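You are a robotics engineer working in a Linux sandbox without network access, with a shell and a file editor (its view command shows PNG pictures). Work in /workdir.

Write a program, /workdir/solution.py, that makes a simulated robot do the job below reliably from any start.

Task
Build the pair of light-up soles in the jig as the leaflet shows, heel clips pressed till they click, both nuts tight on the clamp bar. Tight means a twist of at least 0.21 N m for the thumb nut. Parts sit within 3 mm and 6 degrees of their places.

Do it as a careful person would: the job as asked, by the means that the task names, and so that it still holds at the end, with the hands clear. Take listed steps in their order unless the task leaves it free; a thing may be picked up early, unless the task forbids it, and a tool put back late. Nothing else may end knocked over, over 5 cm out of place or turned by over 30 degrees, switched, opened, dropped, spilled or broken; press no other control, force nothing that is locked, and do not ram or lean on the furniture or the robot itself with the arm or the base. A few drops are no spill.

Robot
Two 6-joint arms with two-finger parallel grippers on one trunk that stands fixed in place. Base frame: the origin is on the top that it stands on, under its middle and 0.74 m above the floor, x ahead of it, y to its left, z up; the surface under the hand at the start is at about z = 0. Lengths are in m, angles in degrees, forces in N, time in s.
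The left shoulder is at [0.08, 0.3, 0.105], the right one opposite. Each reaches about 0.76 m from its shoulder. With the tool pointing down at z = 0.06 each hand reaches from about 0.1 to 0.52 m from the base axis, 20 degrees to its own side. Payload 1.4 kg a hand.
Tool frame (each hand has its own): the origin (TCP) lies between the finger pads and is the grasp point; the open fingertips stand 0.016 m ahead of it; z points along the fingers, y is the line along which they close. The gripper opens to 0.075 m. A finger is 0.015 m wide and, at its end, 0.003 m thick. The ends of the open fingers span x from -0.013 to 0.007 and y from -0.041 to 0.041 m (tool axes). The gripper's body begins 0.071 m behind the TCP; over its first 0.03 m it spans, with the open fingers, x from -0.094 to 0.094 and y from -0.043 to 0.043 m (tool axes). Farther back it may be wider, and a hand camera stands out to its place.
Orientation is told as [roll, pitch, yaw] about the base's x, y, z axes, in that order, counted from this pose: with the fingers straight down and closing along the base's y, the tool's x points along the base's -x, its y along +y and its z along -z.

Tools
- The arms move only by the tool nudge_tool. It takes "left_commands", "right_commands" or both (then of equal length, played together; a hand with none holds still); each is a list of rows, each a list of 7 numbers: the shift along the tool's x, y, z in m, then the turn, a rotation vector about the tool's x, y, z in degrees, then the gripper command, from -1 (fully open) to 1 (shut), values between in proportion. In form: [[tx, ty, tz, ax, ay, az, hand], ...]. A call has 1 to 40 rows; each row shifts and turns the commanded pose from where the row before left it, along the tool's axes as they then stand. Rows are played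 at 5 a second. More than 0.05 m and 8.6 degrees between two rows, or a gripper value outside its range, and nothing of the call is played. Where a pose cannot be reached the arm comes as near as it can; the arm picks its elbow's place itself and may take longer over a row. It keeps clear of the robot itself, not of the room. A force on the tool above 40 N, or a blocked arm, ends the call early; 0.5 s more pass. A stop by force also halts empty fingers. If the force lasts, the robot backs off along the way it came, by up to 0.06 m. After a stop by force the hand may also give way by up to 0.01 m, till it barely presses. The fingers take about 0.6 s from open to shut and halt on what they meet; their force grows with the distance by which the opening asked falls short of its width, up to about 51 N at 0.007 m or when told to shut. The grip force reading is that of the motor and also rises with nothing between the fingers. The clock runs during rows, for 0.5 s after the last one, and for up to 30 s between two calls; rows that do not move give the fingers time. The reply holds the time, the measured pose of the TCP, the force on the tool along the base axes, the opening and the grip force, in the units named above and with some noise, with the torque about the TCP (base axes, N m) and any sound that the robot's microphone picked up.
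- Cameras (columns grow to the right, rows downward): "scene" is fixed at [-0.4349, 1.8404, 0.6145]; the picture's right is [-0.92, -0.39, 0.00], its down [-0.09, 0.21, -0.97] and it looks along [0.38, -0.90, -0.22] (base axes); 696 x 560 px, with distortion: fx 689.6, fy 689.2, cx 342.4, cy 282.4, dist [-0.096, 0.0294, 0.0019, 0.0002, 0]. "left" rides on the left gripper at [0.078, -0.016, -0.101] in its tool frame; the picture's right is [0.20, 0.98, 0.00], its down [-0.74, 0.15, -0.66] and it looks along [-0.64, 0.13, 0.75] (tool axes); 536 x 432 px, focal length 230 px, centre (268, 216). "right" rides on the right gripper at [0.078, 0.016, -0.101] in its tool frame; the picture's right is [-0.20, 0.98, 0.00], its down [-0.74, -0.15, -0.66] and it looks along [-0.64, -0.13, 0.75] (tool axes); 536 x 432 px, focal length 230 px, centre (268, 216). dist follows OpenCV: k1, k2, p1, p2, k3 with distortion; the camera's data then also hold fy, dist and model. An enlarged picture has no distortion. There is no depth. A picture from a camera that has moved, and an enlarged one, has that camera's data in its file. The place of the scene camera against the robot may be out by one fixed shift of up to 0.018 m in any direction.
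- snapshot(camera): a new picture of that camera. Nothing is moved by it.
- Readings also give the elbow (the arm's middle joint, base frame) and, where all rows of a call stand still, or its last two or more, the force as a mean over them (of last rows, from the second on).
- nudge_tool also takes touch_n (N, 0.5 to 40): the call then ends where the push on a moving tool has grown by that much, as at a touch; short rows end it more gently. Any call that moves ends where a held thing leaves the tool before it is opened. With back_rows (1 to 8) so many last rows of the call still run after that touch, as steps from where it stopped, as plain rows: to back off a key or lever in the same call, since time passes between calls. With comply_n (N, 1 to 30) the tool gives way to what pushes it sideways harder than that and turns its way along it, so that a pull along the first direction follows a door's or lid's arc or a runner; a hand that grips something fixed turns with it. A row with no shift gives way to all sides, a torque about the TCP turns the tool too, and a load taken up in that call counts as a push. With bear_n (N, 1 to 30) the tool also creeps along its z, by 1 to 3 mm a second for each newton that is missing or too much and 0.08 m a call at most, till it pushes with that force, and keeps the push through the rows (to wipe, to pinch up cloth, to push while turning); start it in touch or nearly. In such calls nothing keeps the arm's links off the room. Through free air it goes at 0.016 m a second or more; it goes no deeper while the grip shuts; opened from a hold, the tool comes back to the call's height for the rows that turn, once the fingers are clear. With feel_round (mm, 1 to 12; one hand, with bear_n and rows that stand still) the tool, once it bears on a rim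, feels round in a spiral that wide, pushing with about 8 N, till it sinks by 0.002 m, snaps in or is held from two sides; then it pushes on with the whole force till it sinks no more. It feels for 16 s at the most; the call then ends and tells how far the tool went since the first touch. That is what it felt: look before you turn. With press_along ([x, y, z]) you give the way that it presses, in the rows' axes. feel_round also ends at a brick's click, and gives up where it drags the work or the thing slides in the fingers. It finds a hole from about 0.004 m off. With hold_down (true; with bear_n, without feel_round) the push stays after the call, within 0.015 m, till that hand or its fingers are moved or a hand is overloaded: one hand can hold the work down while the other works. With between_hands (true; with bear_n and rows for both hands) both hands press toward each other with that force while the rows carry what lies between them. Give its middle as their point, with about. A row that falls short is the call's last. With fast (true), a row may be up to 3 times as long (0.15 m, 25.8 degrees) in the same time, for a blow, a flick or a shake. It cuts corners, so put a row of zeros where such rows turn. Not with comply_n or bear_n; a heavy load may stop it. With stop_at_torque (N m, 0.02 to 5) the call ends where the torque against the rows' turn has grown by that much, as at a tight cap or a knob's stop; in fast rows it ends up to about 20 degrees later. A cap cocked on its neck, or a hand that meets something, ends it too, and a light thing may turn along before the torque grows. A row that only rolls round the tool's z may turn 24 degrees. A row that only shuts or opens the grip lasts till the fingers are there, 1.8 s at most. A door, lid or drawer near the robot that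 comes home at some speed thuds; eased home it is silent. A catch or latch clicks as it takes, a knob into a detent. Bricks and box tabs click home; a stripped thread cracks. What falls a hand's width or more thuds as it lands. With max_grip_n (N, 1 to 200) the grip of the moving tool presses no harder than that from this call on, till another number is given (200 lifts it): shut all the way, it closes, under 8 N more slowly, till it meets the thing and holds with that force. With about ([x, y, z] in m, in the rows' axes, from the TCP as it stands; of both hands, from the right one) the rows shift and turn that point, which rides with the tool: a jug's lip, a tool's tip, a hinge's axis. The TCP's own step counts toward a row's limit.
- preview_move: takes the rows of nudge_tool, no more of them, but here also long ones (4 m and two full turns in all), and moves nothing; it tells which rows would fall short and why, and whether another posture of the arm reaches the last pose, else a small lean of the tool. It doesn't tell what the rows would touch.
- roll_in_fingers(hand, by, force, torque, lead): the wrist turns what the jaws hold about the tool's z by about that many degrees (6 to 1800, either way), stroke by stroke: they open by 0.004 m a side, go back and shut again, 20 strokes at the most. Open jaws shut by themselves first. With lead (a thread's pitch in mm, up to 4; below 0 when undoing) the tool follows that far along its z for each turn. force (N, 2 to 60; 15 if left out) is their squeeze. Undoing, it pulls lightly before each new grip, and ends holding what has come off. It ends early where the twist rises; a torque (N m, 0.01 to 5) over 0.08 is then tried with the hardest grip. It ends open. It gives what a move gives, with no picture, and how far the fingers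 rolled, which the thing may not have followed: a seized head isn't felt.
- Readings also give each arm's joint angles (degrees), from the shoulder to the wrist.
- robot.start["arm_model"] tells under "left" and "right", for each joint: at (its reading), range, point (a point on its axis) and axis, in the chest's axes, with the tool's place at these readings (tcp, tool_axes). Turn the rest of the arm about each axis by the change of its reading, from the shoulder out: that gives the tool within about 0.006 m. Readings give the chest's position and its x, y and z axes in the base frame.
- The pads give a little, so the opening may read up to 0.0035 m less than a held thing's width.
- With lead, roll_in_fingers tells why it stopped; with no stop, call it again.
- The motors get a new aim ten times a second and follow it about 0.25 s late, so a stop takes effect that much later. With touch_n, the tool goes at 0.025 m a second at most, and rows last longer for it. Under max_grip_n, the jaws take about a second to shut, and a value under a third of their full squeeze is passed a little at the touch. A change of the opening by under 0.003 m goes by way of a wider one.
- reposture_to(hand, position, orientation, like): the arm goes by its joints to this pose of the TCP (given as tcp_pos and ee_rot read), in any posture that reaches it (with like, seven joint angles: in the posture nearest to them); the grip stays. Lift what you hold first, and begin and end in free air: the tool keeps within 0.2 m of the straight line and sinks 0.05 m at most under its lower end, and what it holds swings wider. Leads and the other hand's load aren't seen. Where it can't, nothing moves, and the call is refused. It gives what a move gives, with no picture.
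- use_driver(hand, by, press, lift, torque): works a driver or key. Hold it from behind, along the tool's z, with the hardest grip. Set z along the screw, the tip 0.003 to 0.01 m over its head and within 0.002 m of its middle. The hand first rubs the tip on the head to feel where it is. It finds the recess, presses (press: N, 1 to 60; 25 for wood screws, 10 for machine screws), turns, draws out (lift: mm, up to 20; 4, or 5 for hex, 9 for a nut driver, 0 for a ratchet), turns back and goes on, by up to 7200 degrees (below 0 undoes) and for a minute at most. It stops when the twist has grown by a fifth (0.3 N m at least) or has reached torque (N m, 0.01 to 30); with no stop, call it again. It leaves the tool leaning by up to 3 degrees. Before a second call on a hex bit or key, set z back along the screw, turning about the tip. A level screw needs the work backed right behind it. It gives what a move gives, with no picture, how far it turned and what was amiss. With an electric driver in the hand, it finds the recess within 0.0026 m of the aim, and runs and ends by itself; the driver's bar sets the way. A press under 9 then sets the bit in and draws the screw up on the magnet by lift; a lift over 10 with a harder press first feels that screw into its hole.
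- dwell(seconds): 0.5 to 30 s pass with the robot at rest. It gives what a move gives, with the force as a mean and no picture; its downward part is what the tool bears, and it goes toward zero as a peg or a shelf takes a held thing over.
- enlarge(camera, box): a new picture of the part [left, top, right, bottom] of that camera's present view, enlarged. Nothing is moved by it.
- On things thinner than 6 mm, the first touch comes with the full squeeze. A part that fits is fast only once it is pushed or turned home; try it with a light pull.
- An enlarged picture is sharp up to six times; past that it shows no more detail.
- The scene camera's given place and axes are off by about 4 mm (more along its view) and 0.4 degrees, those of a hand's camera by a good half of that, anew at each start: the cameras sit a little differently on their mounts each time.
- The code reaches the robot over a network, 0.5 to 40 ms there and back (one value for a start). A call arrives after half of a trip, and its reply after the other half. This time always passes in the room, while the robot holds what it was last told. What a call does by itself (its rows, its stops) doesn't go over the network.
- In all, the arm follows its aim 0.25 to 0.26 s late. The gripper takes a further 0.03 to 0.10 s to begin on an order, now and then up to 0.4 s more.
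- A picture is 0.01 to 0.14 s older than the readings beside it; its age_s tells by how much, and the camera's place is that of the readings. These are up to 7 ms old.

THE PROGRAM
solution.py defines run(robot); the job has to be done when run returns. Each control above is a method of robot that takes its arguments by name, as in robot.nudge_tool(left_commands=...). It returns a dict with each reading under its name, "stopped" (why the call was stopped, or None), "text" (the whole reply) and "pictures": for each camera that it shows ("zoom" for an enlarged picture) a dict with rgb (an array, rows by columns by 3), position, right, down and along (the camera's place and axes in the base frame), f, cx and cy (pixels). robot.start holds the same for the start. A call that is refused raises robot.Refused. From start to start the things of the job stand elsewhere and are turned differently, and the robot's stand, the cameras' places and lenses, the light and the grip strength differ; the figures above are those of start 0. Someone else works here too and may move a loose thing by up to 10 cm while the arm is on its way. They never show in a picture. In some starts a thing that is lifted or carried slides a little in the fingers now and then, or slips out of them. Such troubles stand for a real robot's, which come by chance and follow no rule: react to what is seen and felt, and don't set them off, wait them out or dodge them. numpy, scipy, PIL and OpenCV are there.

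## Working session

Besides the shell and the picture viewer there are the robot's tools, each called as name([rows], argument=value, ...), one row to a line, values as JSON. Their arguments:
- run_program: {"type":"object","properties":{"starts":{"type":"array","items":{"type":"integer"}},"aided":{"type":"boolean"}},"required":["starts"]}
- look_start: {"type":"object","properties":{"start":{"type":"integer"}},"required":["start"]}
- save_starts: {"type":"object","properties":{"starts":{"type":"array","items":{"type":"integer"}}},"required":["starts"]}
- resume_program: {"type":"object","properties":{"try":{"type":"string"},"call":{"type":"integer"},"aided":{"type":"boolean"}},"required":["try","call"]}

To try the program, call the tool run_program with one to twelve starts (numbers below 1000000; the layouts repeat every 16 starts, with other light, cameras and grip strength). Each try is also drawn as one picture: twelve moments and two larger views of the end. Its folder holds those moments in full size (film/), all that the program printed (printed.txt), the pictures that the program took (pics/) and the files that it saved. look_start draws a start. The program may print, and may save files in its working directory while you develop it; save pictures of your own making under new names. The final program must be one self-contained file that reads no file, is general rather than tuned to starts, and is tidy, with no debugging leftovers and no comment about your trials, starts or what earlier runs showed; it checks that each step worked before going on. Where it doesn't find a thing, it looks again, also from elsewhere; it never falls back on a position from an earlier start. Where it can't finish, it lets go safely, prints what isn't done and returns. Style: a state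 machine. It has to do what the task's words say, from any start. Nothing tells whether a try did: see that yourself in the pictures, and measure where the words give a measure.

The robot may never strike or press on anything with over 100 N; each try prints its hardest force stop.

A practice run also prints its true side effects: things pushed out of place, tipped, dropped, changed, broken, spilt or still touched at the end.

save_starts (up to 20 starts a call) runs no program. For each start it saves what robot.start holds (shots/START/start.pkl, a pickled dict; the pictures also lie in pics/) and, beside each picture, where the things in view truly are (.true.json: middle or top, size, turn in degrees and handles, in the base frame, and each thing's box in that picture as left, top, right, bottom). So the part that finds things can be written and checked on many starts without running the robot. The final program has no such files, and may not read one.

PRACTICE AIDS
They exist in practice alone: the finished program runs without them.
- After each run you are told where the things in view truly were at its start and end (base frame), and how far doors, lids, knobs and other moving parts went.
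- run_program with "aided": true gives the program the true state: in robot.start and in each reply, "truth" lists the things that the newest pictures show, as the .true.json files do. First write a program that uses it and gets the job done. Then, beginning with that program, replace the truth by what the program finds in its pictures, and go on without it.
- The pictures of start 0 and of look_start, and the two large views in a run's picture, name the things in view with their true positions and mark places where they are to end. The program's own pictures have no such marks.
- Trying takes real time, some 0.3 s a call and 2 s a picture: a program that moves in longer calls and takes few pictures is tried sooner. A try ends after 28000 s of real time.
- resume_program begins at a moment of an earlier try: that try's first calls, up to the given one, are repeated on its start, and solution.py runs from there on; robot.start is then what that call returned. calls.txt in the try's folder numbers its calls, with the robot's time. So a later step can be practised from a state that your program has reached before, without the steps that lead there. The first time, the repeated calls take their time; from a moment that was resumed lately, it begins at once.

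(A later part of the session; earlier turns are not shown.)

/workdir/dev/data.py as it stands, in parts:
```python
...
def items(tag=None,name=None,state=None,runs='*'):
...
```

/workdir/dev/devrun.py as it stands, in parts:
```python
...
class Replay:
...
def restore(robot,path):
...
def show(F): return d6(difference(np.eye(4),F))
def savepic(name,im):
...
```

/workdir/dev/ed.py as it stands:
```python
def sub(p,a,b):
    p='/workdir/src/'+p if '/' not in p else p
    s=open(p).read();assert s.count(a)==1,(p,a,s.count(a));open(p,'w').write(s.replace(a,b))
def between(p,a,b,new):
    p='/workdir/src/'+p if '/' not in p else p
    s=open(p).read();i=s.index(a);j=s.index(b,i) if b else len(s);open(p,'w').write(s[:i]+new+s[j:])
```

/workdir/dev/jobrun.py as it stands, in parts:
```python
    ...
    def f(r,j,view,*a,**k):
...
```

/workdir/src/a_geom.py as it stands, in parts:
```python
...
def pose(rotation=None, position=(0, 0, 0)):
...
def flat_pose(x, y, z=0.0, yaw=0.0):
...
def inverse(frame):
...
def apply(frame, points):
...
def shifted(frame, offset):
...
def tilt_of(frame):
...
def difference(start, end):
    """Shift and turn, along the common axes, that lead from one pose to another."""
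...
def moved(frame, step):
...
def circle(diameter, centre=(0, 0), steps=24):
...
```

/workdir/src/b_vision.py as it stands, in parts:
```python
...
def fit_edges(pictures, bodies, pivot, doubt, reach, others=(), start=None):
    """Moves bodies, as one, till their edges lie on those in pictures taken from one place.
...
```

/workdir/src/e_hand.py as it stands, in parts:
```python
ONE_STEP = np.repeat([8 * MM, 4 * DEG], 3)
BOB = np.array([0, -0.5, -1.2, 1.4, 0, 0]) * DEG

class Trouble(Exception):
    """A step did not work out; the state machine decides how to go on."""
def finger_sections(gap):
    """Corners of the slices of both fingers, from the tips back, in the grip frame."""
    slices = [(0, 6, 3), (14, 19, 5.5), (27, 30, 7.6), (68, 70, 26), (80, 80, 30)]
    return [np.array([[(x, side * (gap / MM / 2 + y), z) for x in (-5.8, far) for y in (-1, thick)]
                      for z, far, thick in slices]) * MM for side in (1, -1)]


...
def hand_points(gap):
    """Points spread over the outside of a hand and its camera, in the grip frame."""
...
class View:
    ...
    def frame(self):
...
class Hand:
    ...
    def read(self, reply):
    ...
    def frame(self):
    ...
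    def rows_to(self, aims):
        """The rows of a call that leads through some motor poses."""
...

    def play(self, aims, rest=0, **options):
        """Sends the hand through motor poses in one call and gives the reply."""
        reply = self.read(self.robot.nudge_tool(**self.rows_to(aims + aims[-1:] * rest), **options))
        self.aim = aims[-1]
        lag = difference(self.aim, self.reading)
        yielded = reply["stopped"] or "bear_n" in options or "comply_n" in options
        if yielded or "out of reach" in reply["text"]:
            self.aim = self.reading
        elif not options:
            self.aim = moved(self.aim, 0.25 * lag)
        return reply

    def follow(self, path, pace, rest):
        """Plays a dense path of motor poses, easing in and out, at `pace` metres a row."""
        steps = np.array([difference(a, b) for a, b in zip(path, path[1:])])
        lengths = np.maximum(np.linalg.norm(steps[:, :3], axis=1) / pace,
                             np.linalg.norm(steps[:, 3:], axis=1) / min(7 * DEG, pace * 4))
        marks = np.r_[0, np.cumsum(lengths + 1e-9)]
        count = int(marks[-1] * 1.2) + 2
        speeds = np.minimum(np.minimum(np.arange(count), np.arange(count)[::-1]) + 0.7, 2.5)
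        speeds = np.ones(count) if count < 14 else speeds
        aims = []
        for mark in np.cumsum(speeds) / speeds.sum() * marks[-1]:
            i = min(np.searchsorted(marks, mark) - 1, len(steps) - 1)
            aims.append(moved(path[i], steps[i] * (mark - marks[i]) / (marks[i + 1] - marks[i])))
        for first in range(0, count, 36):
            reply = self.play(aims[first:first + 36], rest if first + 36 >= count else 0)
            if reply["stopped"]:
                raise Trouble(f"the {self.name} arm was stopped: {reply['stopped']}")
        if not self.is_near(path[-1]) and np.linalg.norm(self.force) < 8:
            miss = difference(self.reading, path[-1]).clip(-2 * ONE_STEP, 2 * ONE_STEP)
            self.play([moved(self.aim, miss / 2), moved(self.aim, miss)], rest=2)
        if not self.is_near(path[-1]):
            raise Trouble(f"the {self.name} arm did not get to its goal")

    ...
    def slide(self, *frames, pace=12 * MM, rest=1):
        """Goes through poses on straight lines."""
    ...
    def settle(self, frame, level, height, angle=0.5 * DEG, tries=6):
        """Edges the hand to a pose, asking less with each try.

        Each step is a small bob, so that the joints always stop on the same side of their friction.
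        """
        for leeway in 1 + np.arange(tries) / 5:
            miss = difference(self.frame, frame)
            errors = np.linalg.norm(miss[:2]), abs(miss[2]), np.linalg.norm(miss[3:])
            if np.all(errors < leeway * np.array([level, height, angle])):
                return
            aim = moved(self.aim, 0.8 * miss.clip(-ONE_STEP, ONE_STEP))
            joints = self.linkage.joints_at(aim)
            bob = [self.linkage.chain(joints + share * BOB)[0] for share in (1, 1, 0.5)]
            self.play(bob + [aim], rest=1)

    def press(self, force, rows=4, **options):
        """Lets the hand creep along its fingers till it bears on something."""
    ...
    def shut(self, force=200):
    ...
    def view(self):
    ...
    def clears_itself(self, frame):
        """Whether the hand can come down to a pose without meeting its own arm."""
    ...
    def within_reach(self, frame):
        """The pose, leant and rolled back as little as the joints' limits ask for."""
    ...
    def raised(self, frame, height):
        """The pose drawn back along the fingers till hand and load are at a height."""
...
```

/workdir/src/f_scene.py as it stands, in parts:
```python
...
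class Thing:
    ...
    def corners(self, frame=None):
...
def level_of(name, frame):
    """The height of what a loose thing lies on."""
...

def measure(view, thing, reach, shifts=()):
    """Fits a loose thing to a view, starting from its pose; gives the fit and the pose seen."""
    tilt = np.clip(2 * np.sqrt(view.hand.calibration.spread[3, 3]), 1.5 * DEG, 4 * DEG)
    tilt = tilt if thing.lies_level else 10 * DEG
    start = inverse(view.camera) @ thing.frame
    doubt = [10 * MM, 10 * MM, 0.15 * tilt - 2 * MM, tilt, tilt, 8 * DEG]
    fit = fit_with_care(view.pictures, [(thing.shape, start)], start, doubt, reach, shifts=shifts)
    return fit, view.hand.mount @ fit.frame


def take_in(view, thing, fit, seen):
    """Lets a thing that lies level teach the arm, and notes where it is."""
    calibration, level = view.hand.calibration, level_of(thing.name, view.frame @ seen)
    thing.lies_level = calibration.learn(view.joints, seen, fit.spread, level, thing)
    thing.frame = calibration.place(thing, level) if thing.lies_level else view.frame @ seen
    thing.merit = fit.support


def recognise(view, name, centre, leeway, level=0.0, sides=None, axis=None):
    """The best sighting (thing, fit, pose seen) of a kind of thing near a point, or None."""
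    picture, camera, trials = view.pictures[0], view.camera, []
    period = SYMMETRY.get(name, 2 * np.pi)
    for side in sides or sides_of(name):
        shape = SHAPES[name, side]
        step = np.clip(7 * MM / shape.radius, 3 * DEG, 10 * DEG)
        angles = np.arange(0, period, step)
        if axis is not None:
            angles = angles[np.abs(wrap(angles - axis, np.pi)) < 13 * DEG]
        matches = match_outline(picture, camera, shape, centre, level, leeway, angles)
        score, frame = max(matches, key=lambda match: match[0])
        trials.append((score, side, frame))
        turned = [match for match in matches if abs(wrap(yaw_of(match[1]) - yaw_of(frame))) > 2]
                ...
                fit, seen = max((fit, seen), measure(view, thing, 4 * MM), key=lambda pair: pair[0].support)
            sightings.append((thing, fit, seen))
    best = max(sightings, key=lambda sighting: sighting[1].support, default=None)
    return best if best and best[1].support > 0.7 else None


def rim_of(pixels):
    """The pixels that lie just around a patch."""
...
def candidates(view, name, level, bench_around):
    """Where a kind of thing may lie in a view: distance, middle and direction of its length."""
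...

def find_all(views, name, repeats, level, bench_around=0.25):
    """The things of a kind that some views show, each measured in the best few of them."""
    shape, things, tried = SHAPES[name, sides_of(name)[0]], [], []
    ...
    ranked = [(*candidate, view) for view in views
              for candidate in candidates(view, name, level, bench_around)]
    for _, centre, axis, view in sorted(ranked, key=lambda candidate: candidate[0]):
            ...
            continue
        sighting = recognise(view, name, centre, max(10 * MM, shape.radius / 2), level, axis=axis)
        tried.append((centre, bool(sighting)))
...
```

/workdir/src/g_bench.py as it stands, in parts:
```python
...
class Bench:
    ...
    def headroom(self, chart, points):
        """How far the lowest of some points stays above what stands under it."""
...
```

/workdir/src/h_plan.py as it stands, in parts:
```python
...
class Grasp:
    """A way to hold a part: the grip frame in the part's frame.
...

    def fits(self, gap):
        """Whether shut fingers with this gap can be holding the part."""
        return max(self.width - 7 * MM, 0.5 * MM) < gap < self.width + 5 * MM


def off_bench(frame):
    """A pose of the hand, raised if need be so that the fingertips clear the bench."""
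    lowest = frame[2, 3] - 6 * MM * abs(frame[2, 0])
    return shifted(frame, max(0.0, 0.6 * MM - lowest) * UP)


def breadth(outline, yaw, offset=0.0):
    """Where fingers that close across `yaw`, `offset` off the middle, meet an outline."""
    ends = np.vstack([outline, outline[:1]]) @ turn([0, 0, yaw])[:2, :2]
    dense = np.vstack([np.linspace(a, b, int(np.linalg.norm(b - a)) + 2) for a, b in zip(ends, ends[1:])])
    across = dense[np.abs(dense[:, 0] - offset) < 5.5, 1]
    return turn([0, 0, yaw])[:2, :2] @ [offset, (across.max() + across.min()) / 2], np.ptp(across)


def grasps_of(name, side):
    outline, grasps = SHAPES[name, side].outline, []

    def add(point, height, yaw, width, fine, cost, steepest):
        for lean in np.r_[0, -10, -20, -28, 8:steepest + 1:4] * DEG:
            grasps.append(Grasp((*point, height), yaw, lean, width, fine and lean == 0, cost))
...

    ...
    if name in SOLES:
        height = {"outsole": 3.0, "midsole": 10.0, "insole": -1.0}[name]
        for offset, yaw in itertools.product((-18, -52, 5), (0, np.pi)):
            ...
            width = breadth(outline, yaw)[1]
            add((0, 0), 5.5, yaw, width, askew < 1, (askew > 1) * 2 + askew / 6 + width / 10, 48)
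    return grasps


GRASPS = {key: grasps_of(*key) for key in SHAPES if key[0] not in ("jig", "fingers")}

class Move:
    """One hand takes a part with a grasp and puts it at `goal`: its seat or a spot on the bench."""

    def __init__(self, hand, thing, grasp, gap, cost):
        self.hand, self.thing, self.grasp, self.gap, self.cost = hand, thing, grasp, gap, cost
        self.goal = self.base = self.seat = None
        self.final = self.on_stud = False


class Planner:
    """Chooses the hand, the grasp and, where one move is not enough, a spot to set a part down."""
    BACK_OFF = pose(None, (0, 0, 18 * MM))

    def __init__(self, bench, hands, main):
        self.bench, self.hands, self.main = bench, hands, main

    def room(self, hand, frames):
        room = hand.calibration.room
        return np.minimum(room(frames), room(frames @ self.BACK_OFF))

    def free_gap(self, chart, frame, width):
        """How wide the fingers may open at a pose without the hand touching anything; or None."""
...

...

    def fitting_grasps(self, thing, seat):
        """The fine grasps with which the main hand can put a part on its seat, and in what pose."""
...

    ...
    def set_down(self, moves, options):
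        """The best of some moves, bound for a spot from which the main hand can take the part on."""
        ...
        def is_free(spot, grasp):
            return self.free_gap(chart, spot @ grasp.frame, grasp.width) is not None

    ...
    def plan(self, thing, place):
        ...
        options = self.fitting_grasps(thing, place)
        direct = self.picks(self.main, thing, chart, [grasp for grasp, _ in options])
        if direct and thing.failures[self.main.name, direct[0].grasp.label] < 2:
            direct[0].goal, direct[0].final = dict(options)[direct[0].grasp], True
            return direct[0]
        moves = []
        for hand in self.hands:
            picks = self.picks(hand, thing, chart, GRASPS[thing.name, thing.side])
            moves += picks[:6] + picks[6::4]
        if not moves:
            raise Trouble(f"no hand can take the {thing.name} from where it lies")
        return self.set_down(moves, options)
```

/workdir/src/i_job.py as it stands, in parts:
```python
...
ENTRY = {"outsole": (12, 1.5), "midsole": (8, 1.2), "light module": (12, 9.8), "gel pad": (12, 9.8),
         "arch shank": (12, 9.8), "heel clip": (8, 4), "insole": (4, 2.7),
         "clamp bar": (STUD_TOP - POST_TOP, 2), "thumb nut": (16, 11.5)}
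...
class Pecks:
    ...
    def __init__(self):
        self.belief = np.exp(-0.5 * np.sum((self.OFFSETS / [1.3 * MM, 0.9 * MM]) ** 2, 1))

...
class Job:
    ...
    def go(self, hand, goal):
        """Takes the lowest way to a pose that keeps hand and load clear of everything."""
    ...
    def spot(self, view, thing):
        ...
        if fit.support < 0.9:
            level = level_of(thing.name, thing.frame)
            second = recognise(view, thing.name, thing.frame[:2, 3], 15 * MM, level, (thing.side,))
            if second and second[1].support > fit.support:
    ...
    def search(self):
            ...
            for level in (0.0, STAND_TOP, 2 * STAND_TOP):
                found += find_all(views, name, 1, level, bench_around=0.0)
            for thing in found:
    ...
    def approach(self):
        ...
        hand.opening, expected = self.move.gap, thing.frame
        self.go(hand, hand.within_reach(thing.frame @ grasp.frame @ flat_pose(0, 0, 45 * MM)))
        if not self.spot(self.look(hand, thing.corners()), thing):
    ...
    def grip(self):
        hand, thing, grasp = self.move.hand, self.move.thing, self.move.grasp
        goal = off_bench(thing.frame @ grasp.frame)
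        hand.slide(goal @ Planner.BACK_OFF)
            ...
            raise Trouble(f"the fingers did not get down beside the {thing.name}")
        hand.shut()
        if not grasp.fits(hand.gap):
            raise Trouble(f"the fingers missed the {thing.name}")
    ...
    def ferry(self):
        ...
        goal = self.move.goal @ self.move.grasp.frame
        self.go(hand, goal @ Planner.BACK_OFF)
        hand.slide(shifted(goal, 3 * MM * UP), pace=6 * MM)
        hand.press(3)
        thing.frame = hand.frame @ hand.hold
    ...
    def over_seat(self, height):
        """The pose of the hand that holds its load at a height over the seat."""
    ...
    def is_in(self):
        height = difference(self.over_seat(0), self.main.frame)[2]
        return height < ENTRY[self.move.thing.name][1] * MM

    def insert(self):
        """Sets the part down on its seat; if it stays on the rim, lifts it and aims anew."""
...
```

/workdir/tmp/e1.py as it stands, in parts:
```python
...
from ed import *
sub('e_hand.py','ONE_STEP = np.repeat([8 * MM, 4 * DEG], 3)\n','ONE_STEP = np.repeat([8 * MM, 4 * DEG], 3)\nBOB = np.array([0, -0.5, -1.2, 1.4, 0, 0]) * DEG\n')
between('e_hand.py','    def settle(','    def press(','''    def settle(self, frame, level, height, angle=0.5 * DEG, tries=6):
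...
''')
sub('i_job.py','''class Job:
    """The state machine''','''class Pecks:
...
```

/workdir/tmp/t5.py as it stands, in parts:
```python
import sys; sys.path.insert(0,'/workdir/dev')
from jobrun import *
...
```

View /workdir/tmp/a.png

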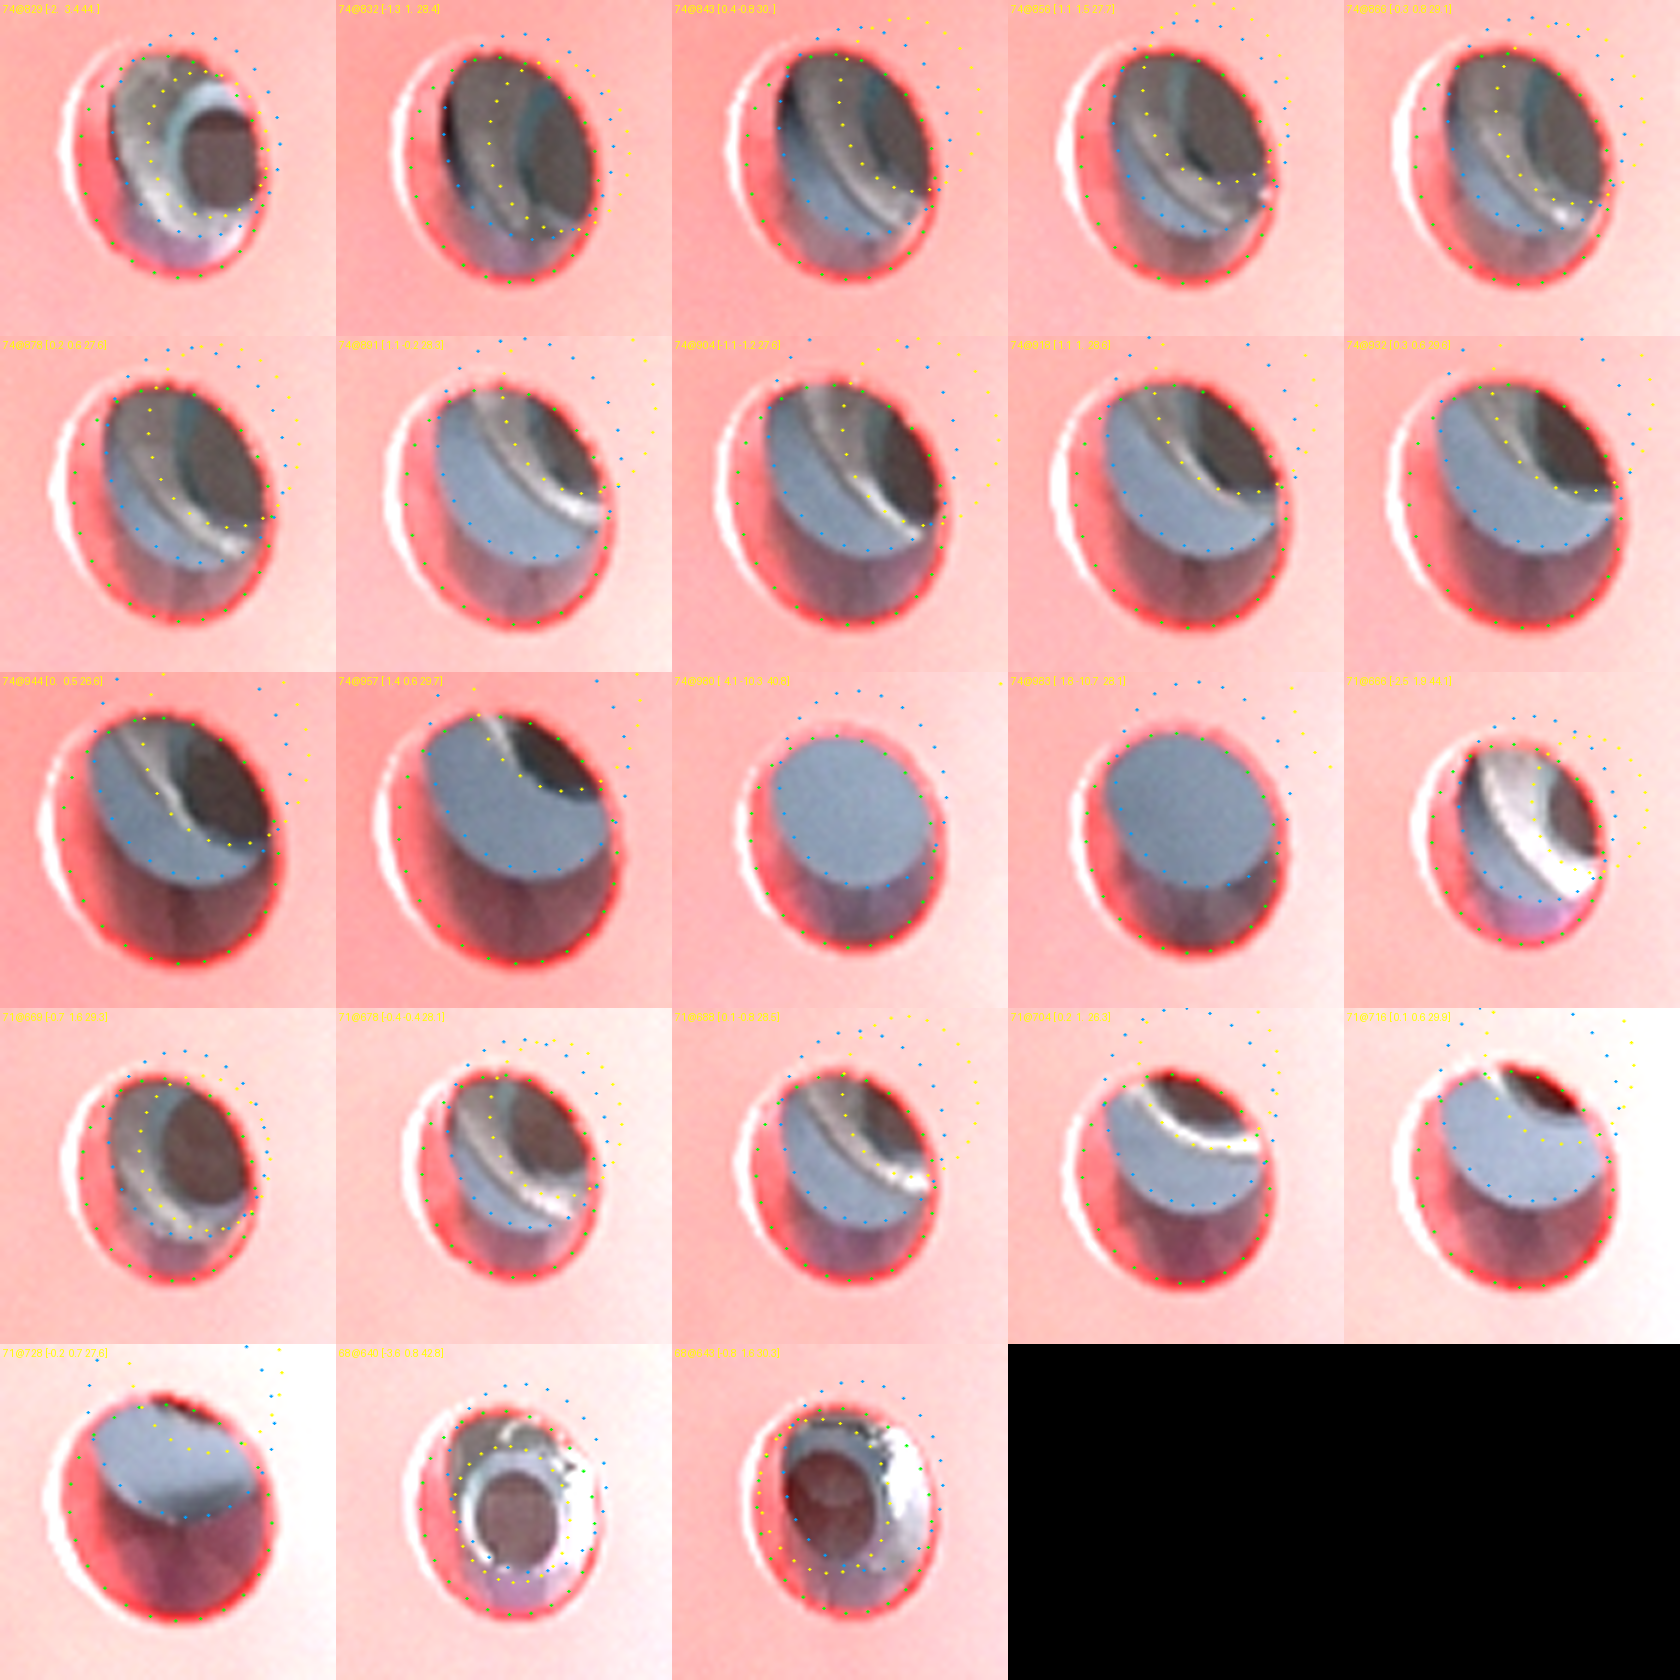

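```bash
cd /workdir; cat > tmp/e2.py <<'EOF'
import sys; sys.path.insert(0,'/workdir/dev')
from ed import *
# 1 no leak in settle
between('e_hand.py','    def play(','    def follow(','''    def play(self, aims, rest=0, heed=0.25, **options):
        """Sends the hand through motor poses in one call and gives the reply.

        The share `heed` of the hand's lag is put down to sag, and made up for in later moves.
        """
        reply = self.read(self.robot.nudge_tool(**self.rows_to(aims + aims[-1:] * rest), **options))
        self.aim = aims[-1]
        yielded = reply["stopped"] or "bear_n" in options
        if yielded or "out of reach" in reply["text"]:
            self.aim = self.reading
        elif not options:
            self.heed_lag(heed)
        return reply

    def heed_lag(self, share):
        self.aim = moved(self.aim, share * difference(self.aim, self.reading))

''')
sub('e_hand.py','''            if np.all(errors < leeway * np.array([level, height, angle])):
                return
''','''            if np.all(errors < leeway * np.array([level, height, angle])):
                self.heed_lag(0.4)
                return
''')
sub('e_hand.py','self.play(bob + [aim], rest=1)','self.play(bob + [aim], rest=1, heed=0)')
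sub('e_hand.py','''    slices = [(0, 6, 3), (14, 19, 5.5), (27, 30, 7.6), (68, 70, 26), (80, 80, 30)]
''','')
sub('e_hand.py','for z, far, thick in slices]) * MM','for z, far, thick in FINGER]) * MM')
sub('e_hand.py','BOB = np','''# Slices of a finger (mm): the way from its tip, how far it spreads along x, and its thickness.
FINGER = np.array([(0, 6, 3), (14, 19, 5.5), (27, 30, 7.6), (68, 70, 26), (80, 80, 30)])
BOB = np''')
# 2 grasps
between('h_plan.py','    def fits(self, gap):','def breadth(','''    def fits(self, gap):
        """Whether shut fingers with this gap can be holding the part."""
        return max(self.width - 7 * MM, 0.5 * MM) < gap < self.width + 5 * MM

    def fouls(self, shape):
        """Whether the fingers would meet the part anywhere but where they are to hold it."""
        x, y, z = (apply(inverse(self.frame), shape.edges[:, :3] * MM) / MM).T
        far, thick = (np.interp(z, FINGER[:, 0], FINGER[:, k]) for k in (1, 2))
        aside = np.abs(y) - self.width / MM / 2
        return np.any((z > -1) & (x > -7) & (x < far + 2) & (aside > 4.5) & (aside < thick + 9))

    def hand_frame(self, frame, gap=0.0):
        """The hand's pose for a part at `frame`, with the fingertips clear of the bench.

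        The hand follows a part's tilt only by a third, and reaches down to its lower side.
        """
        aligned = frame @ self.frame
        hand = moved(aligned, np.r_[0, 0, 0, 2 / 3 * np.cross(frame[:3, 2], UP)])
        height = hand[2, 3] - self.width / 2 * (abs(aligned[2, 1]) - abs(hand[2, 1]))
        lowest = 0.6 * MM + 6 * MM * abs(hand[2, 0]) + gap / 2 * abs(hand[2, 1])
        return pose(hand[:3, :3], (*hand[:2, 3], max(height, lowest)))


''')
sub('h_plan.py','''(askew > 1) * 2 + askew / 6 + width / 10, 48)
    return grasps''','''(askew > 1) * 2 + askew / 6 + width / 10, 48)
    return [grasp for grasp in grasps if not grasp.fouls(SHAPES[name, side])]''')
sub('h_plan.py','"insole": -1.0}','"insole": 0.0}')
between('h_plan.py','class Move:','class Planner:','''class Move:
    """One hand takes a part with a grasp and puts it at `goal`: its seat or a spot on the bench.

    `slack` is how far the fingertips may be kept from their depth by what lies around the part.
    """

    def __init__(self, hand, thing, grasp, gap, slack, cost):
        self.hand, self.thing, self.grasp = hand, thing, grasp
        self.gap, self.slack, self.cost = gap, slack, cost
        self.goal = self.base = self.seat = None
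        self.final = self.on_stud = False

    @property
    def grip_frame(self):
        return self.grasp.hand_frame(self.thing.frame, self.gap)


''')
between('h_plan.py','    def free_gap(','    def fitting_grasps(','''    def free_gap(self, chart, frame, grasp, slack=0.0):
        """How wide the fingers may open around a part without touching anything; or None."""
        for spare in (18 * MM, 12 * MM, 8 * MM):
            gap = min(grasp.width + spare, WIDE_OPEN)
            points = np.maximum(hand_points(gap), [-1, -1, slack])
            points = np.vstack([points, points + [0, 0, 25 * MM], points + [0, 0, 50 * MM]])
            if self.bench.headroom(chart, apply(grasp.hand_frame(frame, gap), points)) > 0:
                return gap
        return None

    def picks(self, hand, thing, chart, grasps, slack=0.0):
        """The moves that can begin with one of these grasps, the easiest first."""
        frames = np.array([grasp.hand_frame(thing.frame) for grasp in grasps])
        moves = []
        for grasp, room in zip(grasps, self.room(hand, frames)):
            gap = self.free_gap(chart, thing.frame, grasp, slack) if room > 1 * DEG else None
            if gap:
                tight = max(0, 16 - (gap - grasp.width) / MM) / 2 + max(0, 4 - room / DEG)
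                cost = grasp.cost + tight + 6 * thing.failures[hand.name, grasp.label]
                moves.append(Move(hand, thing, grasp, gap, slack, cost))
        moves = sorted(moves, key=lambda move: move.cost)
        able = (move for move in moves if hand.clears_itself(move.grip_frame))
        return list(itertools.islice(able, 40))

''')
sub('h_plan.py','return self.free_gap(chart, spot @ grasp.frame, grasp.width) is not None','return self.free_gap(chart, spot, grasp) is not None')
between('h_plan.py','        direct = self.picks(self.main','\n\n\n\n' and None,'''        direct = self.picks(self.main, thing, chart, [grasp for grasp, _ in options])
        if (direct and thing.failures[self.main.name, direct[0].grasp.label] < 2
                and tilt_of(thing.frame) < 5 * DEG):
            direct[0].goal, direct[0].final = dict(options)[direct[0].grasp], True
            return direct[0]
        moves = []
        for slack in np.array([0, 4, 9, 16]) * MM:
            for hand in self.hands:
                picks = self.picks(hand, thing, chart, GRASPS[thing.name, thing.side], slack)
                moves += picks[:6] + picks[6::4]
            if any(not thing.failures[move.hand.name, move.grasp.label] for move in moves):
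                break
        if not moves:
            raise Trouble(f"no hand can take the {thing.name} from where it lies")
        return self.set_down(moves, options)
''')
sub('i_job.py','hand.within_reach(thing.frame @ grasp.frame @ flat_pose(0, 0, 45 * MM))','hand.within_reach(self.move.grip_frame @ flat_pose(0, 0, 45 * MM))')
between('i_job.py','        goal = off_bench(thing.frame @ grasp.frame)','        hand.shut()\n','''        goal, slack = self.move.grip_frame, self.move.slack
        hand.slide(goal @ Planner.BACK_OFF)
        hand.settle(goal @ Planner.BACK_OFF, 1 * MM, 2 * MM, tries=3)
        hand.slide(goal, pace=6 * MM)
        hand.settle(goal, 1 * MM, 0.8 * MM, tries=3 if slack else 7)
        if thing.name == "insole" and goal[2, 3] < 8 * MM:
            hand.press(2)
        if hand.frame[2, 3] > goal[2, 3] + 3 * MM + slack:
            raise Trouble(f"the fingers did not get down beside the {thing.name}")
''')
sub('i_job.py','''        self.go(hand, goal @ Planner.BACK_OFF)
        hand.slide(shifted(goal, 3 * MM * UP), pace=6 * MM)
''','''        self.go(hand, hand.raised(goal, 18 * MM))
        hand.slide(hand.raised(goal, 3 * MM), pace=6 * MM)
''')
sub('i_job.py','''        height = difference(self.over_seat(0), self.main.frame)[2]
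        return height < ENTRY[self.move.thing.name][1] * MM
''','''        """Whether the part is past the rim, or the fingertips are down on what it is to lie on."""
        height = difference(self.over_seat(0), self.main.frame)[2]
        return height < max(ENTRY[self.move.thing.name][1] * MM, self.main.hold[2, 3] + 1.2 * MM)
''')
sub('i_job.py','np.exp(-0.5 * np.sum((self.OFFSETS / [1.3 * MM, 0.9 * MM]) ** 2, 1))','np.exp(-0.5 * np.sum((self.OFFSETS / [1.3 * MM, 1.1 * MM]) ** 2, 1))')
# 3 askew
sub('f_scene.py','''def take_in(''','''def measure_askew(view, thing):
    """As `measure`, for a part that may have come to lie tilted on something."""
    start, doubt = inverse(view.camera) @ thing.frame, np.repeat([12 * MM, 15 * DEG], 3)
    fits = [fit_edges(view.pictures, [(thing.shape, start)], start, doubt, 3 * MM + thing.shape.radius / 15,
                      start=[0, 0, 0, roll * DEG, pitch * DEG, 0])
            for roll, pitch in ((0, 0), (22, 0), (-22, 0), (0, 12), (0, -12))]
    fit = max(fits, key=lambda fit: fit.support)
    return fit, view.hand.mount @ fit.frame


def take_in(''')
sub('f_scene.py','def recognise(view, name, centre, leeway, level=0.0, sides=None, axis=None):','def recognise(view, name, centre, leeway, level, askew, sides=None, axis=None):')
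sub('f_scene.py','''            sightings.append((thing, fit, seen))
''','''            sightings.append((thing, fit, seen))
            if askew and fit.support < 0.94:
                tilted, seen = measure_askew(view, thing)
                if tilted.support > max(fit.support + 0.04, 0.85) and is_above_bench(view, thing, seen):
                    sightings.append((thing, tilted, seen))
''')
sub('f_scene.py','''def measure(view''','''def is_above_bench(view, thing, seen):
    return -5 * MM < thing.corners(view.frame @ seen)[:, 2].min() < STUD_TOP * MM


def measure(view''')
sub('f_scene.py','''def find_all(views, name, repeats, level, bench_around=0.25):
    """The things of a kind that some views show, each measured in the best few of them."""''','''def find_all(views, name, repeats, level, askew=False):
    """The things of a kind that some views show, each measured in the best few of them.

    With `askew` they may also lie tilted, and on other things than the bench.
    """''')
sub('f_scene.py','candidates(view, name, level, bench_around)]','candidates(view, name, level, 0.0 if askew else 0.25)]')
sub('f_scene.py','max(10 * MM, shape.radius / 2), level, axis=axis)','max(10 * MM, shape.radius / 2), level, askew,\n                             axis=axis)')
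sub('i_job.py','find_all(views, name, 1, level, bench_around=0.0)','find_all(views, name, 1, level, askew=True)')
sub('i_job.py','''            level = level_of(thing.name, thing.frame)
            second = recognise(view, thing.name, thing.frame[:2, 3], 15 * MM, level, (thing.side,))''','''            second = recognise(view, thing.name, thing.frame[:2, 3], 15 * MM, thing.frame[2, 3],
                               True, (thing.side,))''')
EOF
python3 tmp/e2.py && tail -30 src/h_plan.py && cat > tmp/t6.py <<'EOF'
import sys; sys.path.insert(0,'/workdir/dev')
import time;t=time.time()
from jobrun import *
print('import',time.time()-t)
old=Grasp.fouls;Grasp.fouls=lambda s,sh:False
for k,g in GRASPS.items():
    al=grasps_of(*k);rej=[a for a in al if old(a,SHAPES[k])]
    print(k,len(al),len(g),'fine rejected',sum(a.fine for a in rej))
    if k[0] in('heel clip','outsole','midsole','insole') and k[1]>=0:
        d=collections.defaultdict(list)
        for a in al: d[tuple(np.round(a.label,1))].append(round(np.arcsin(a.frame[2,0])/DEG) if not old(a,SHAPES[k]) else None)
        for l,v in d.items(): print('   ',l,sorted(x for x in v if x is not None))
EOF
python3 tmp/t6.py | sed 's/np.float64//g'
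```

```text
            for i in reached[np.argsort(costs[reached])][:600:3]:
                next_grasps = [grasp for grasp, able in zip(onward, handy[:, i]) if able]
                if is_free(spots[i], move.grasp) and (
                        not next_grasps or any(is_free(spots[i], grasp) for grasp in next_grasps)):
                    move.goal, move.final = spots[i], False
                    choices.append((move.cost + costs[i], move))
                    break
        if not choices:
            raise Trouble(f"there is no room to set the {moves[0].thing.name} down")
        return min(choices, key=lambda choice: choice[0])[1]

    def plan(self, thing, place):
        """The next move that brings a loose part to its place, or nearer to it."""
        chart = self.bench.heights(without=thing)
        options = self.fitting_grasps(thing, place)
        direct = self.picks(self.main, thing, chart, [grasp for grasp, _ in options])
        if (direct and thing.failures[self.main.name, direct[0].grasp.label] < 2
                and tilt_of(thing.frame) < 5 * DEG):
            direct[0].goal, direct[0].final = dict(options)[direct[0].grasp], True
            return direct[0]
        moves = []
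        for slack in np.array([0, 4, 9, 16]) * MM:
            for hand in self.hands:
                picks = self.picks(hand, thing, chart, GRASPS[thing.name, thing.side], slack)
                moves += picks[:6] + picks[6::4]
            if any(not thing.failures[move.hand.name, move.grasp.label] for move in moves):
                break
        if not moves:
            raise Trouble(f"no hand can take the {thing.name} from where it lies")
        return self.set_down(moves, options)Traceback (most recent call last):
  File "/workdir/tmp/t6.py", line 4, in <module>
    print('import',time.time()-t)
                   ~~~~~~~~~~~^~
TypeError: unsupported operand type(s) for -: 'float' and 'str'
```

```bash
cd /workdir; sed -i 's/import time;t=time.time()/import time;t00=time.time()/; s/time.time()-t)/time.time()-t00)/' tmp/t6.py; python3 tmp/t6.py | sed 's/np.float64//g'; cat dev/t_plan.py
```

```text
import 2.697413682937622
('heel clip', 0) 420 299 fine rejected 0
    ((12.0), (0.0), (0.0)) [-28, -20, -10, 0, 8, 12, 16, 20, 24, 28, 32, 36, 40, 44, 48]
    ((12.0), (0.0), (3.1)) [-28, -20, -10, 0, 8, 12, 16, 20, 24, 28, 32, 36, 40, 44, 48]
    ((6.6), (31.4), (-3.0)) [0, 8, 12, 16, 20, 24, 28, 32, 36, 40, 44, 48]
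    ((6.6), (31.4), (0.1)) [-28, -20, -10, 0, 8, 12, 16, 20, 24, 28, 32, 36, 40]
    ((-0.8), (29.8), (-2.8)) [0, 8, 12, 16, 20, 24, 28, 32, 36, 40, 44, 48]
    ((-0.8), (29.8), (0.3)) [0, 8, 12, 16, 20, 24, 28, 32, 36, 40]
    ((-7.6), (26.5), (-2.6)) [8, 12, 16, 20, 24, 28, 32, 36, 40]
    ((-7.6), (26.5), (0.6)) [0, 8, 12, 16, 20, 24, 28, 32, 36]
    ((-13.5), (21.5), (-2.3)) [8, 12, 16, 20, 24, 28, 32, 36]
    ((-13.5), (21.5), (0.9)) [8, 12, 16, 20, 24, 28, 32]
    ((-17.1), (14.6), (-1.9)) [-10, 0, 8, 12, 16, 20, 24, 28]
    ((-17.1), (14.6), (1.3)) [8, 12, 16, 20, 24, 28, 32, 36, 40, 44, 48]
    ((-18.5), (7.3), (-1.7)) [-10, 0, 8, 12, 16, 20, 24, 28, 32, 36, 40]
    ((-18.5), (7.3), (1.4)) [0, 8, 12, 16, 20, 24, 28, 32, 36, 40, 44, 48]
    ((-19.0), (0.0), (-1.6)) [-10, 0, 8, 12, 16, 20, 24, 28, 32, 36, 40, 44, 48]
    ((-19.0), (0.0), (1.6)) [0, 8, 12, 16, 20, 24, 28, 32, 36, 40, 44, 48]
    ((-18.5), (-7.3), (-1.4)) [0, 8, 12, 16, 20, 24, 28, 32, 36, 40, 44, 48]
    ((-18.5), (-7.3), (1.7)) [-10, 0, 8, 12, 16, 20, 24, 28, 32, 36, 40]
    ((-17.1), (-14.6), (-1.3)) [8, 12, 16, 20, 24, 28, 32, 36, 40, 44, 48]
    ((-17.1), (-14.6), (1.9)) [-10, 0, 8, 12, 16, 20, 24, 28, 32]
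    ((-13.5), (-21.5), (-0.9)) [0, 8, 12, 16, 20, 24, 28]
    ((-13.5), (-21.5), (2.3)) [8, 12, 16, 20, 24, 28, 32, 36]
    ((-7.6), (-26.5), (-0.6)) [0, 8, 12, 16, 20, 24, 28, 32]
    ((-7.6), (-26.5), (2.6)) [8, 12, 16, 20, 24, 28, 32, 36, 40]
    ((-0.8), (-29.8), (-0.3)) [0, 8, 12, 16, 20, 24, 28, 32, 36, 40]
    ((-0.8), (-29.8), (2.8)) [0, 8, 12, 16, 20, 24, 28, 32, 36, 40, 44, 48]
    ((6.6), (-31.4), (-0.1)) [-28, -20, -10, 0, 8, 12, 16, 20, 24, 28, 32, 36, 40]
    ((6.6), (-31.4), (3.0)) [0, 8, 12, 16, 20, 24, 28, 32, 36, 40, 44, 48]
('clamp bar', 0) 80 80 fine rejected 0
('thumb nut', 0) 540 540 fine rejected 0
('light module', 0) 540 540 fine rejected 0
('arch shank', 0) 540 540 fine rejected 0
('gel pad', 0) 540 540 fine rejected 0
('outsole', 1) 196 177 fine rejected 0
    ((-18.0), (1.1), (0.0)) [-20, -10, 0, 8, 12, 16, 20, 24, 28]
    ((-18.0), (1.1), (3.1)) [-28, -20, -10, 0, 8, 12, 16, 20, 24, 28]
    ((-52.0), (-0.0), (0.0)) [-28, -20, -10, 0, 8, 12, 16, 20, 24, 28]
    ((-52.0), (-0.0), (3.1)) [-28, -20, -10, 0, 8, 12, 16, 20, 24, 28]
    ((5.0), (0.7), (0.0)) [-28, -20, -10, 0, 8, 12, 16, 20, 24, 28]
    ((5.0), (0.7), (3.1)) [-28, -20, -10, 0, 8, 12, 16, 20, 24, 28]
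    ((-18.0), (29.2), (0.0)) [-28, -20, -10, 0, 8, 12, 16, 20, 24, 28]
    ((-18.0), (-27.1), (0.0)) [-20, -10, 0, 8, 12, 16, 20, 24, 28]
    ((-18.0), (29.2), (3.1)) [-28, -20, -10, 0, 8, 12, 16, 20, 24, 28]
    ((-18.0), (-27.1), (3.1)) [-28, -20, -10, 0, 8, 12, 16, 20, 24, 28]
    ((-82.5), (-2.3), (-1.5)) [-10, 0, 8, 12]
    ((-82.5), (-2.3), (1.6)) [-10, 0, 8, 12]
    ((-48.5), (-28.1), (0.0)) [-28, -20, -10, 0, 8, 12]
    ((-48.5), (-28.1), (-3.1)) [-20, -10, 0, 8, 12]
    ((3.2), (-29.5), (-0.2)) [-28, -20, -10, 0, 8, 12]
    ((3.2), (-29.5), (2.9)) [-28, -20, -10, 0, 8, 12]
    ((53.8), (-33.8), (0.2)) [-10, 0, 8, 12]
    ((53.8), (-33.8), (-3.0)) [-20, -10, 0, 8, 12]
    ((82.4), (0.4), (1.7)) [-10, 0, 8, 12]
    ((82.4), (0.4), (-1.5)) [-10, 0, 8, 12]
    ((49.9), (33.2), (2.9)) [-20, -10, 0, 8, 12]
    ((49.9), (33.2), (-0.2)) [-10, 0, 8, 12]
    ((-0.8), (30.7), (-3.0)) [-28, -20, -10, 0, 8, 12]
    ((-0.8), (30.7), (0.1)) [-28, -20, -10, 0, 8, 12]
    ((-52.5), (28.1), (-3.1)) [-10, 0, 8, 12]
    ((-52.5), (28.1), (0.0)) [-28, -20, -10, 0, 8, 12]
('midsole', 1) 100 86 fine rejected 0
    ((-18.0), (1.1), (0.0)) [-10, 0, 8, 12, 16, 20, 24, 28]
    ((-18.0), (1.1), (3.1)) [-28, -20, -10, 0, 8, 12, 16, 20, 24, 28]
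    ((-52.0), (-0.0), (0.0)) [-28, -20, -10, 0, 8, 12, 16, 20, 24, 28]
    ((-52.0), (-0.0), (3.1)) [-28, -20, -10, 0, 8, 12, 16, 20, 24, 28]
    ((5.0), (0.7), (0.0)) [-28, -20, -10, 0, 8, 12, 16, 20, 24, 28]
    ((5.0), (0.7), (3.1)) [-28, -20, -10, 0, 8, 12, 16, 20, 24, 28]
    ((-18.0), (20.8), (0.0)) [-10, 0, 8, 12, 16, 20, 24, 28]
    ((-18.0), (-18.7), (0.0)) [-10, 0, 8, 12, 16, 20, 24, 28]
    ((-18.0), (20.8), (3.1)) [8, 12, 16, 20, 24, 28]
    ((-18.0), (-18.7), (3.1)) [8, 12, 16, 20, 24, 28]
('insole', 1) 60 60 fine rejected 0
    ((-18.0), (1.1), (0.0)) [-28, -20, -10, 0, 8, 12, 16, 20, 24, 28]
    ((-18.0), (1.1), (3.1)) [-28, -20, -10, 0, 8, 12, 16, 20, 24, 28]
    ((-52.0), (-0.0), (0.0)) [-28, -20, -10, 0, 8, 12, 16, 20, 24, 28]
    ((-52.0), (-0.0), (3.1)) [-28, -20, -10, 0, 8, 12, 16, 20, 24, 28]
    ((5.0), (0.7), (0.0)) [-28, -20, -10, 0, 8, 12, 16, 20, 24, 28]
    ((5.0), (0.7), (3.1)) [-28, -20, -10, 0, 8, 12, 16, 20, 24, 28]
('outsole', -1) 196 175 fine rejected 0
('midsole', -1) 100 86 fine rejected 0
('insole', -1) 60 60 fine rejected 0
from jobrun import *
import glob
Hand.clears_itself=lambda h,f: np.linalg.norm((f@[0,0,.13,1])[:2]-h.foot[:2])>.16
def simulate(job):
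    out=[]
    for step in STEPS:
        s=step[0].split()[-1][:3]+':'
        for hop in range(4):
            try: job.choose()
            except Trouble as e: s+=f' FAIL({e})';return ' '.join(out+[s])
            m=job.move;lean=tilt_of(m.grasp.frame)/DEG
            s+=m.hand.name[0]+(f'{lean:.0f}' if lean>1 else '')+('' if m.final else '>')+(f'g{(m.gap-m.grasp.width)*1e3:.0f}' if m.gap-m.grasp.width<.011 else '')
            m.thing.frame=m.goal
            if m.final: m.thing.base,m.thing.seat=m.base,m.seat;job.built[step]=m.thing;break
        else: return ' '.join(out+[s,'LOOP'])
        out.append(s)
    return ' '.join(out)
if __name__=='__main__':
  for run in sys.argv[1:]:
    R=Replay.__new__(Replay);R.start=None
    r,job=restore(R,sorted(glob.glob(f'/workdir/runs/{run}/ck_*choose.pkl'),key=lambda f:int(f.split('_')[-2]))[0]);job.tries=collections.Counter();job.lost=None;t0=time.time()
    print(run[4:],job.main.name[0],simulate(job),round(time.time()-t0))
```

```bash
cd /workdir; cat > tmp/t7.py <<'EOF'
import sys; sys.path.insert(0,'/workdir/dev')
from jobrun import *
import matplotlib; matplotlib.use('Agg'); import matplotlib.pyplot as plt
R=Replay('030_start75',415)
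r,j=restore(R,'/workdir/runs/030_start75/ck_415_grip.pkl');h=j.move.hand;T=j.move.thing
print('thing',show(T.frame),T.lies_level)
fig,ax=plt.subplots(1,2,figsize=(14,7));e=T.shape.edges;ax[0].plot(e[:,0],e[:,1],'k.',ms=2);ax[1].plot(e[:,1],e[:,2],'k.',ms=2)
for n in (419,420,421,425,429,431,432):
    h.read(R.tr[n][2]);F=inverse(T.frame)@h.frame;print(n,show(F))
    for s in finger_sections(h.gap):
        P=apply(F,s[0][[0,1,3,2,0]])/MM;l=ax[0].plot(P[:,0],P[:,1],label=str(n));ax[1].plot(P[:,1],P[:,2],c=l[0].get_color())
        if n==429:
            P=apply(F,s[1][[0,1,3,2,0]])/MM;ax[0].plot(P[:,0],P[:,1],'r:');ax[1].plot(P[:,1],P[:,2],'r:')
ax[0].legend();[a.set_aspect('equal') for a in ax];plt.savefig('tmp/a.png')
EOF
python3 tmp/t7.py 2>&1 | tail -12
```

```text
Traceback (most recent call last):
  File "/workdir/tmp/t7.py", line 3, in <module>
    import matplotlib; matplotlib.use('Agg'); import matplotlib.pyplot as plt
    ^^^^^^^^^^^^^^^^^
ModuleNotFoundError: No module named 'matplotlib'
```

```bash
cd /workdir; cat > tmp/t7.py <<'EOF'
import sys; sys.path.insert(0,'/workdir/dev')
from jobrun import *
R=Replay('030_start75',415)
r,j=restore(R,'/workdir/runs/030_start75/ck_415_grip.pkl');h=j.move.hand;T=j.move.thing
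print('thing',show(T.frame),T.lies_level)
im=np.full((800,1400,3),255,'u1');e=T.shape.edges
def a(P): return np.c_[350+P[:,0]*9,400-P[:,1]*9].astype('i4')
def b(P): return np.c_[1000+P[:,1]*9,600-P[:,2]*9].astype('i4')
for f in(a,b):
    for q in f(e): cv2.circle(im,tuple(map(int,q)),2,(0,0,0),-1)
for n,c in zip((419,420,421,425,429,431,432),[(0,0,255),(0,160,0),(0,200,200),(200,100,0),(255,0,0),(200,0,200),(100,100,100)]):
    h.read(R.tr[n][2]);F=inverse(T.frame)@h.frame;print(n,show(F),c)
    for s in finger_sections(h.gap):
        for k in (0,1) if n==429 else (0,):
            P=apply(F,s[k][[0,1,3,2,0]])/MM
            for f in(a,b): cv2.polylines(im,[f(P)],False,c,1)
savepic('tmp/a',im)
EOF
python3 tmp/t7.py 2>&1 | tail -12
```

```text
thing [538.67 631.56   0.     0.     0.    77.41] True
419 [-14.81  21.7   28.55 -17.82  24.16  71.19] (0, 0, 255)
420 [-13.52  14.89  17.3  -18.65  24.2   71.14] (0, 160, 0)
421 [-15.39  11.93  16.14 -19.27  24.13  70.97] (0, 200, 200)
425 [-16.6   12.35  14.69 -18.66  24.29  70.93] (200, 100, 0)
429 [-15.91  12.58  14.06 -18.76  24.75  70.96] (255, 0, 0)
431 [-18.71  32.36  15.22 -16.27  24.    71.63] (200, 0, 200)
432 [-11.17  26.23  26.64 -20.12  23.81  70.51] (100, 100, 100)
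```

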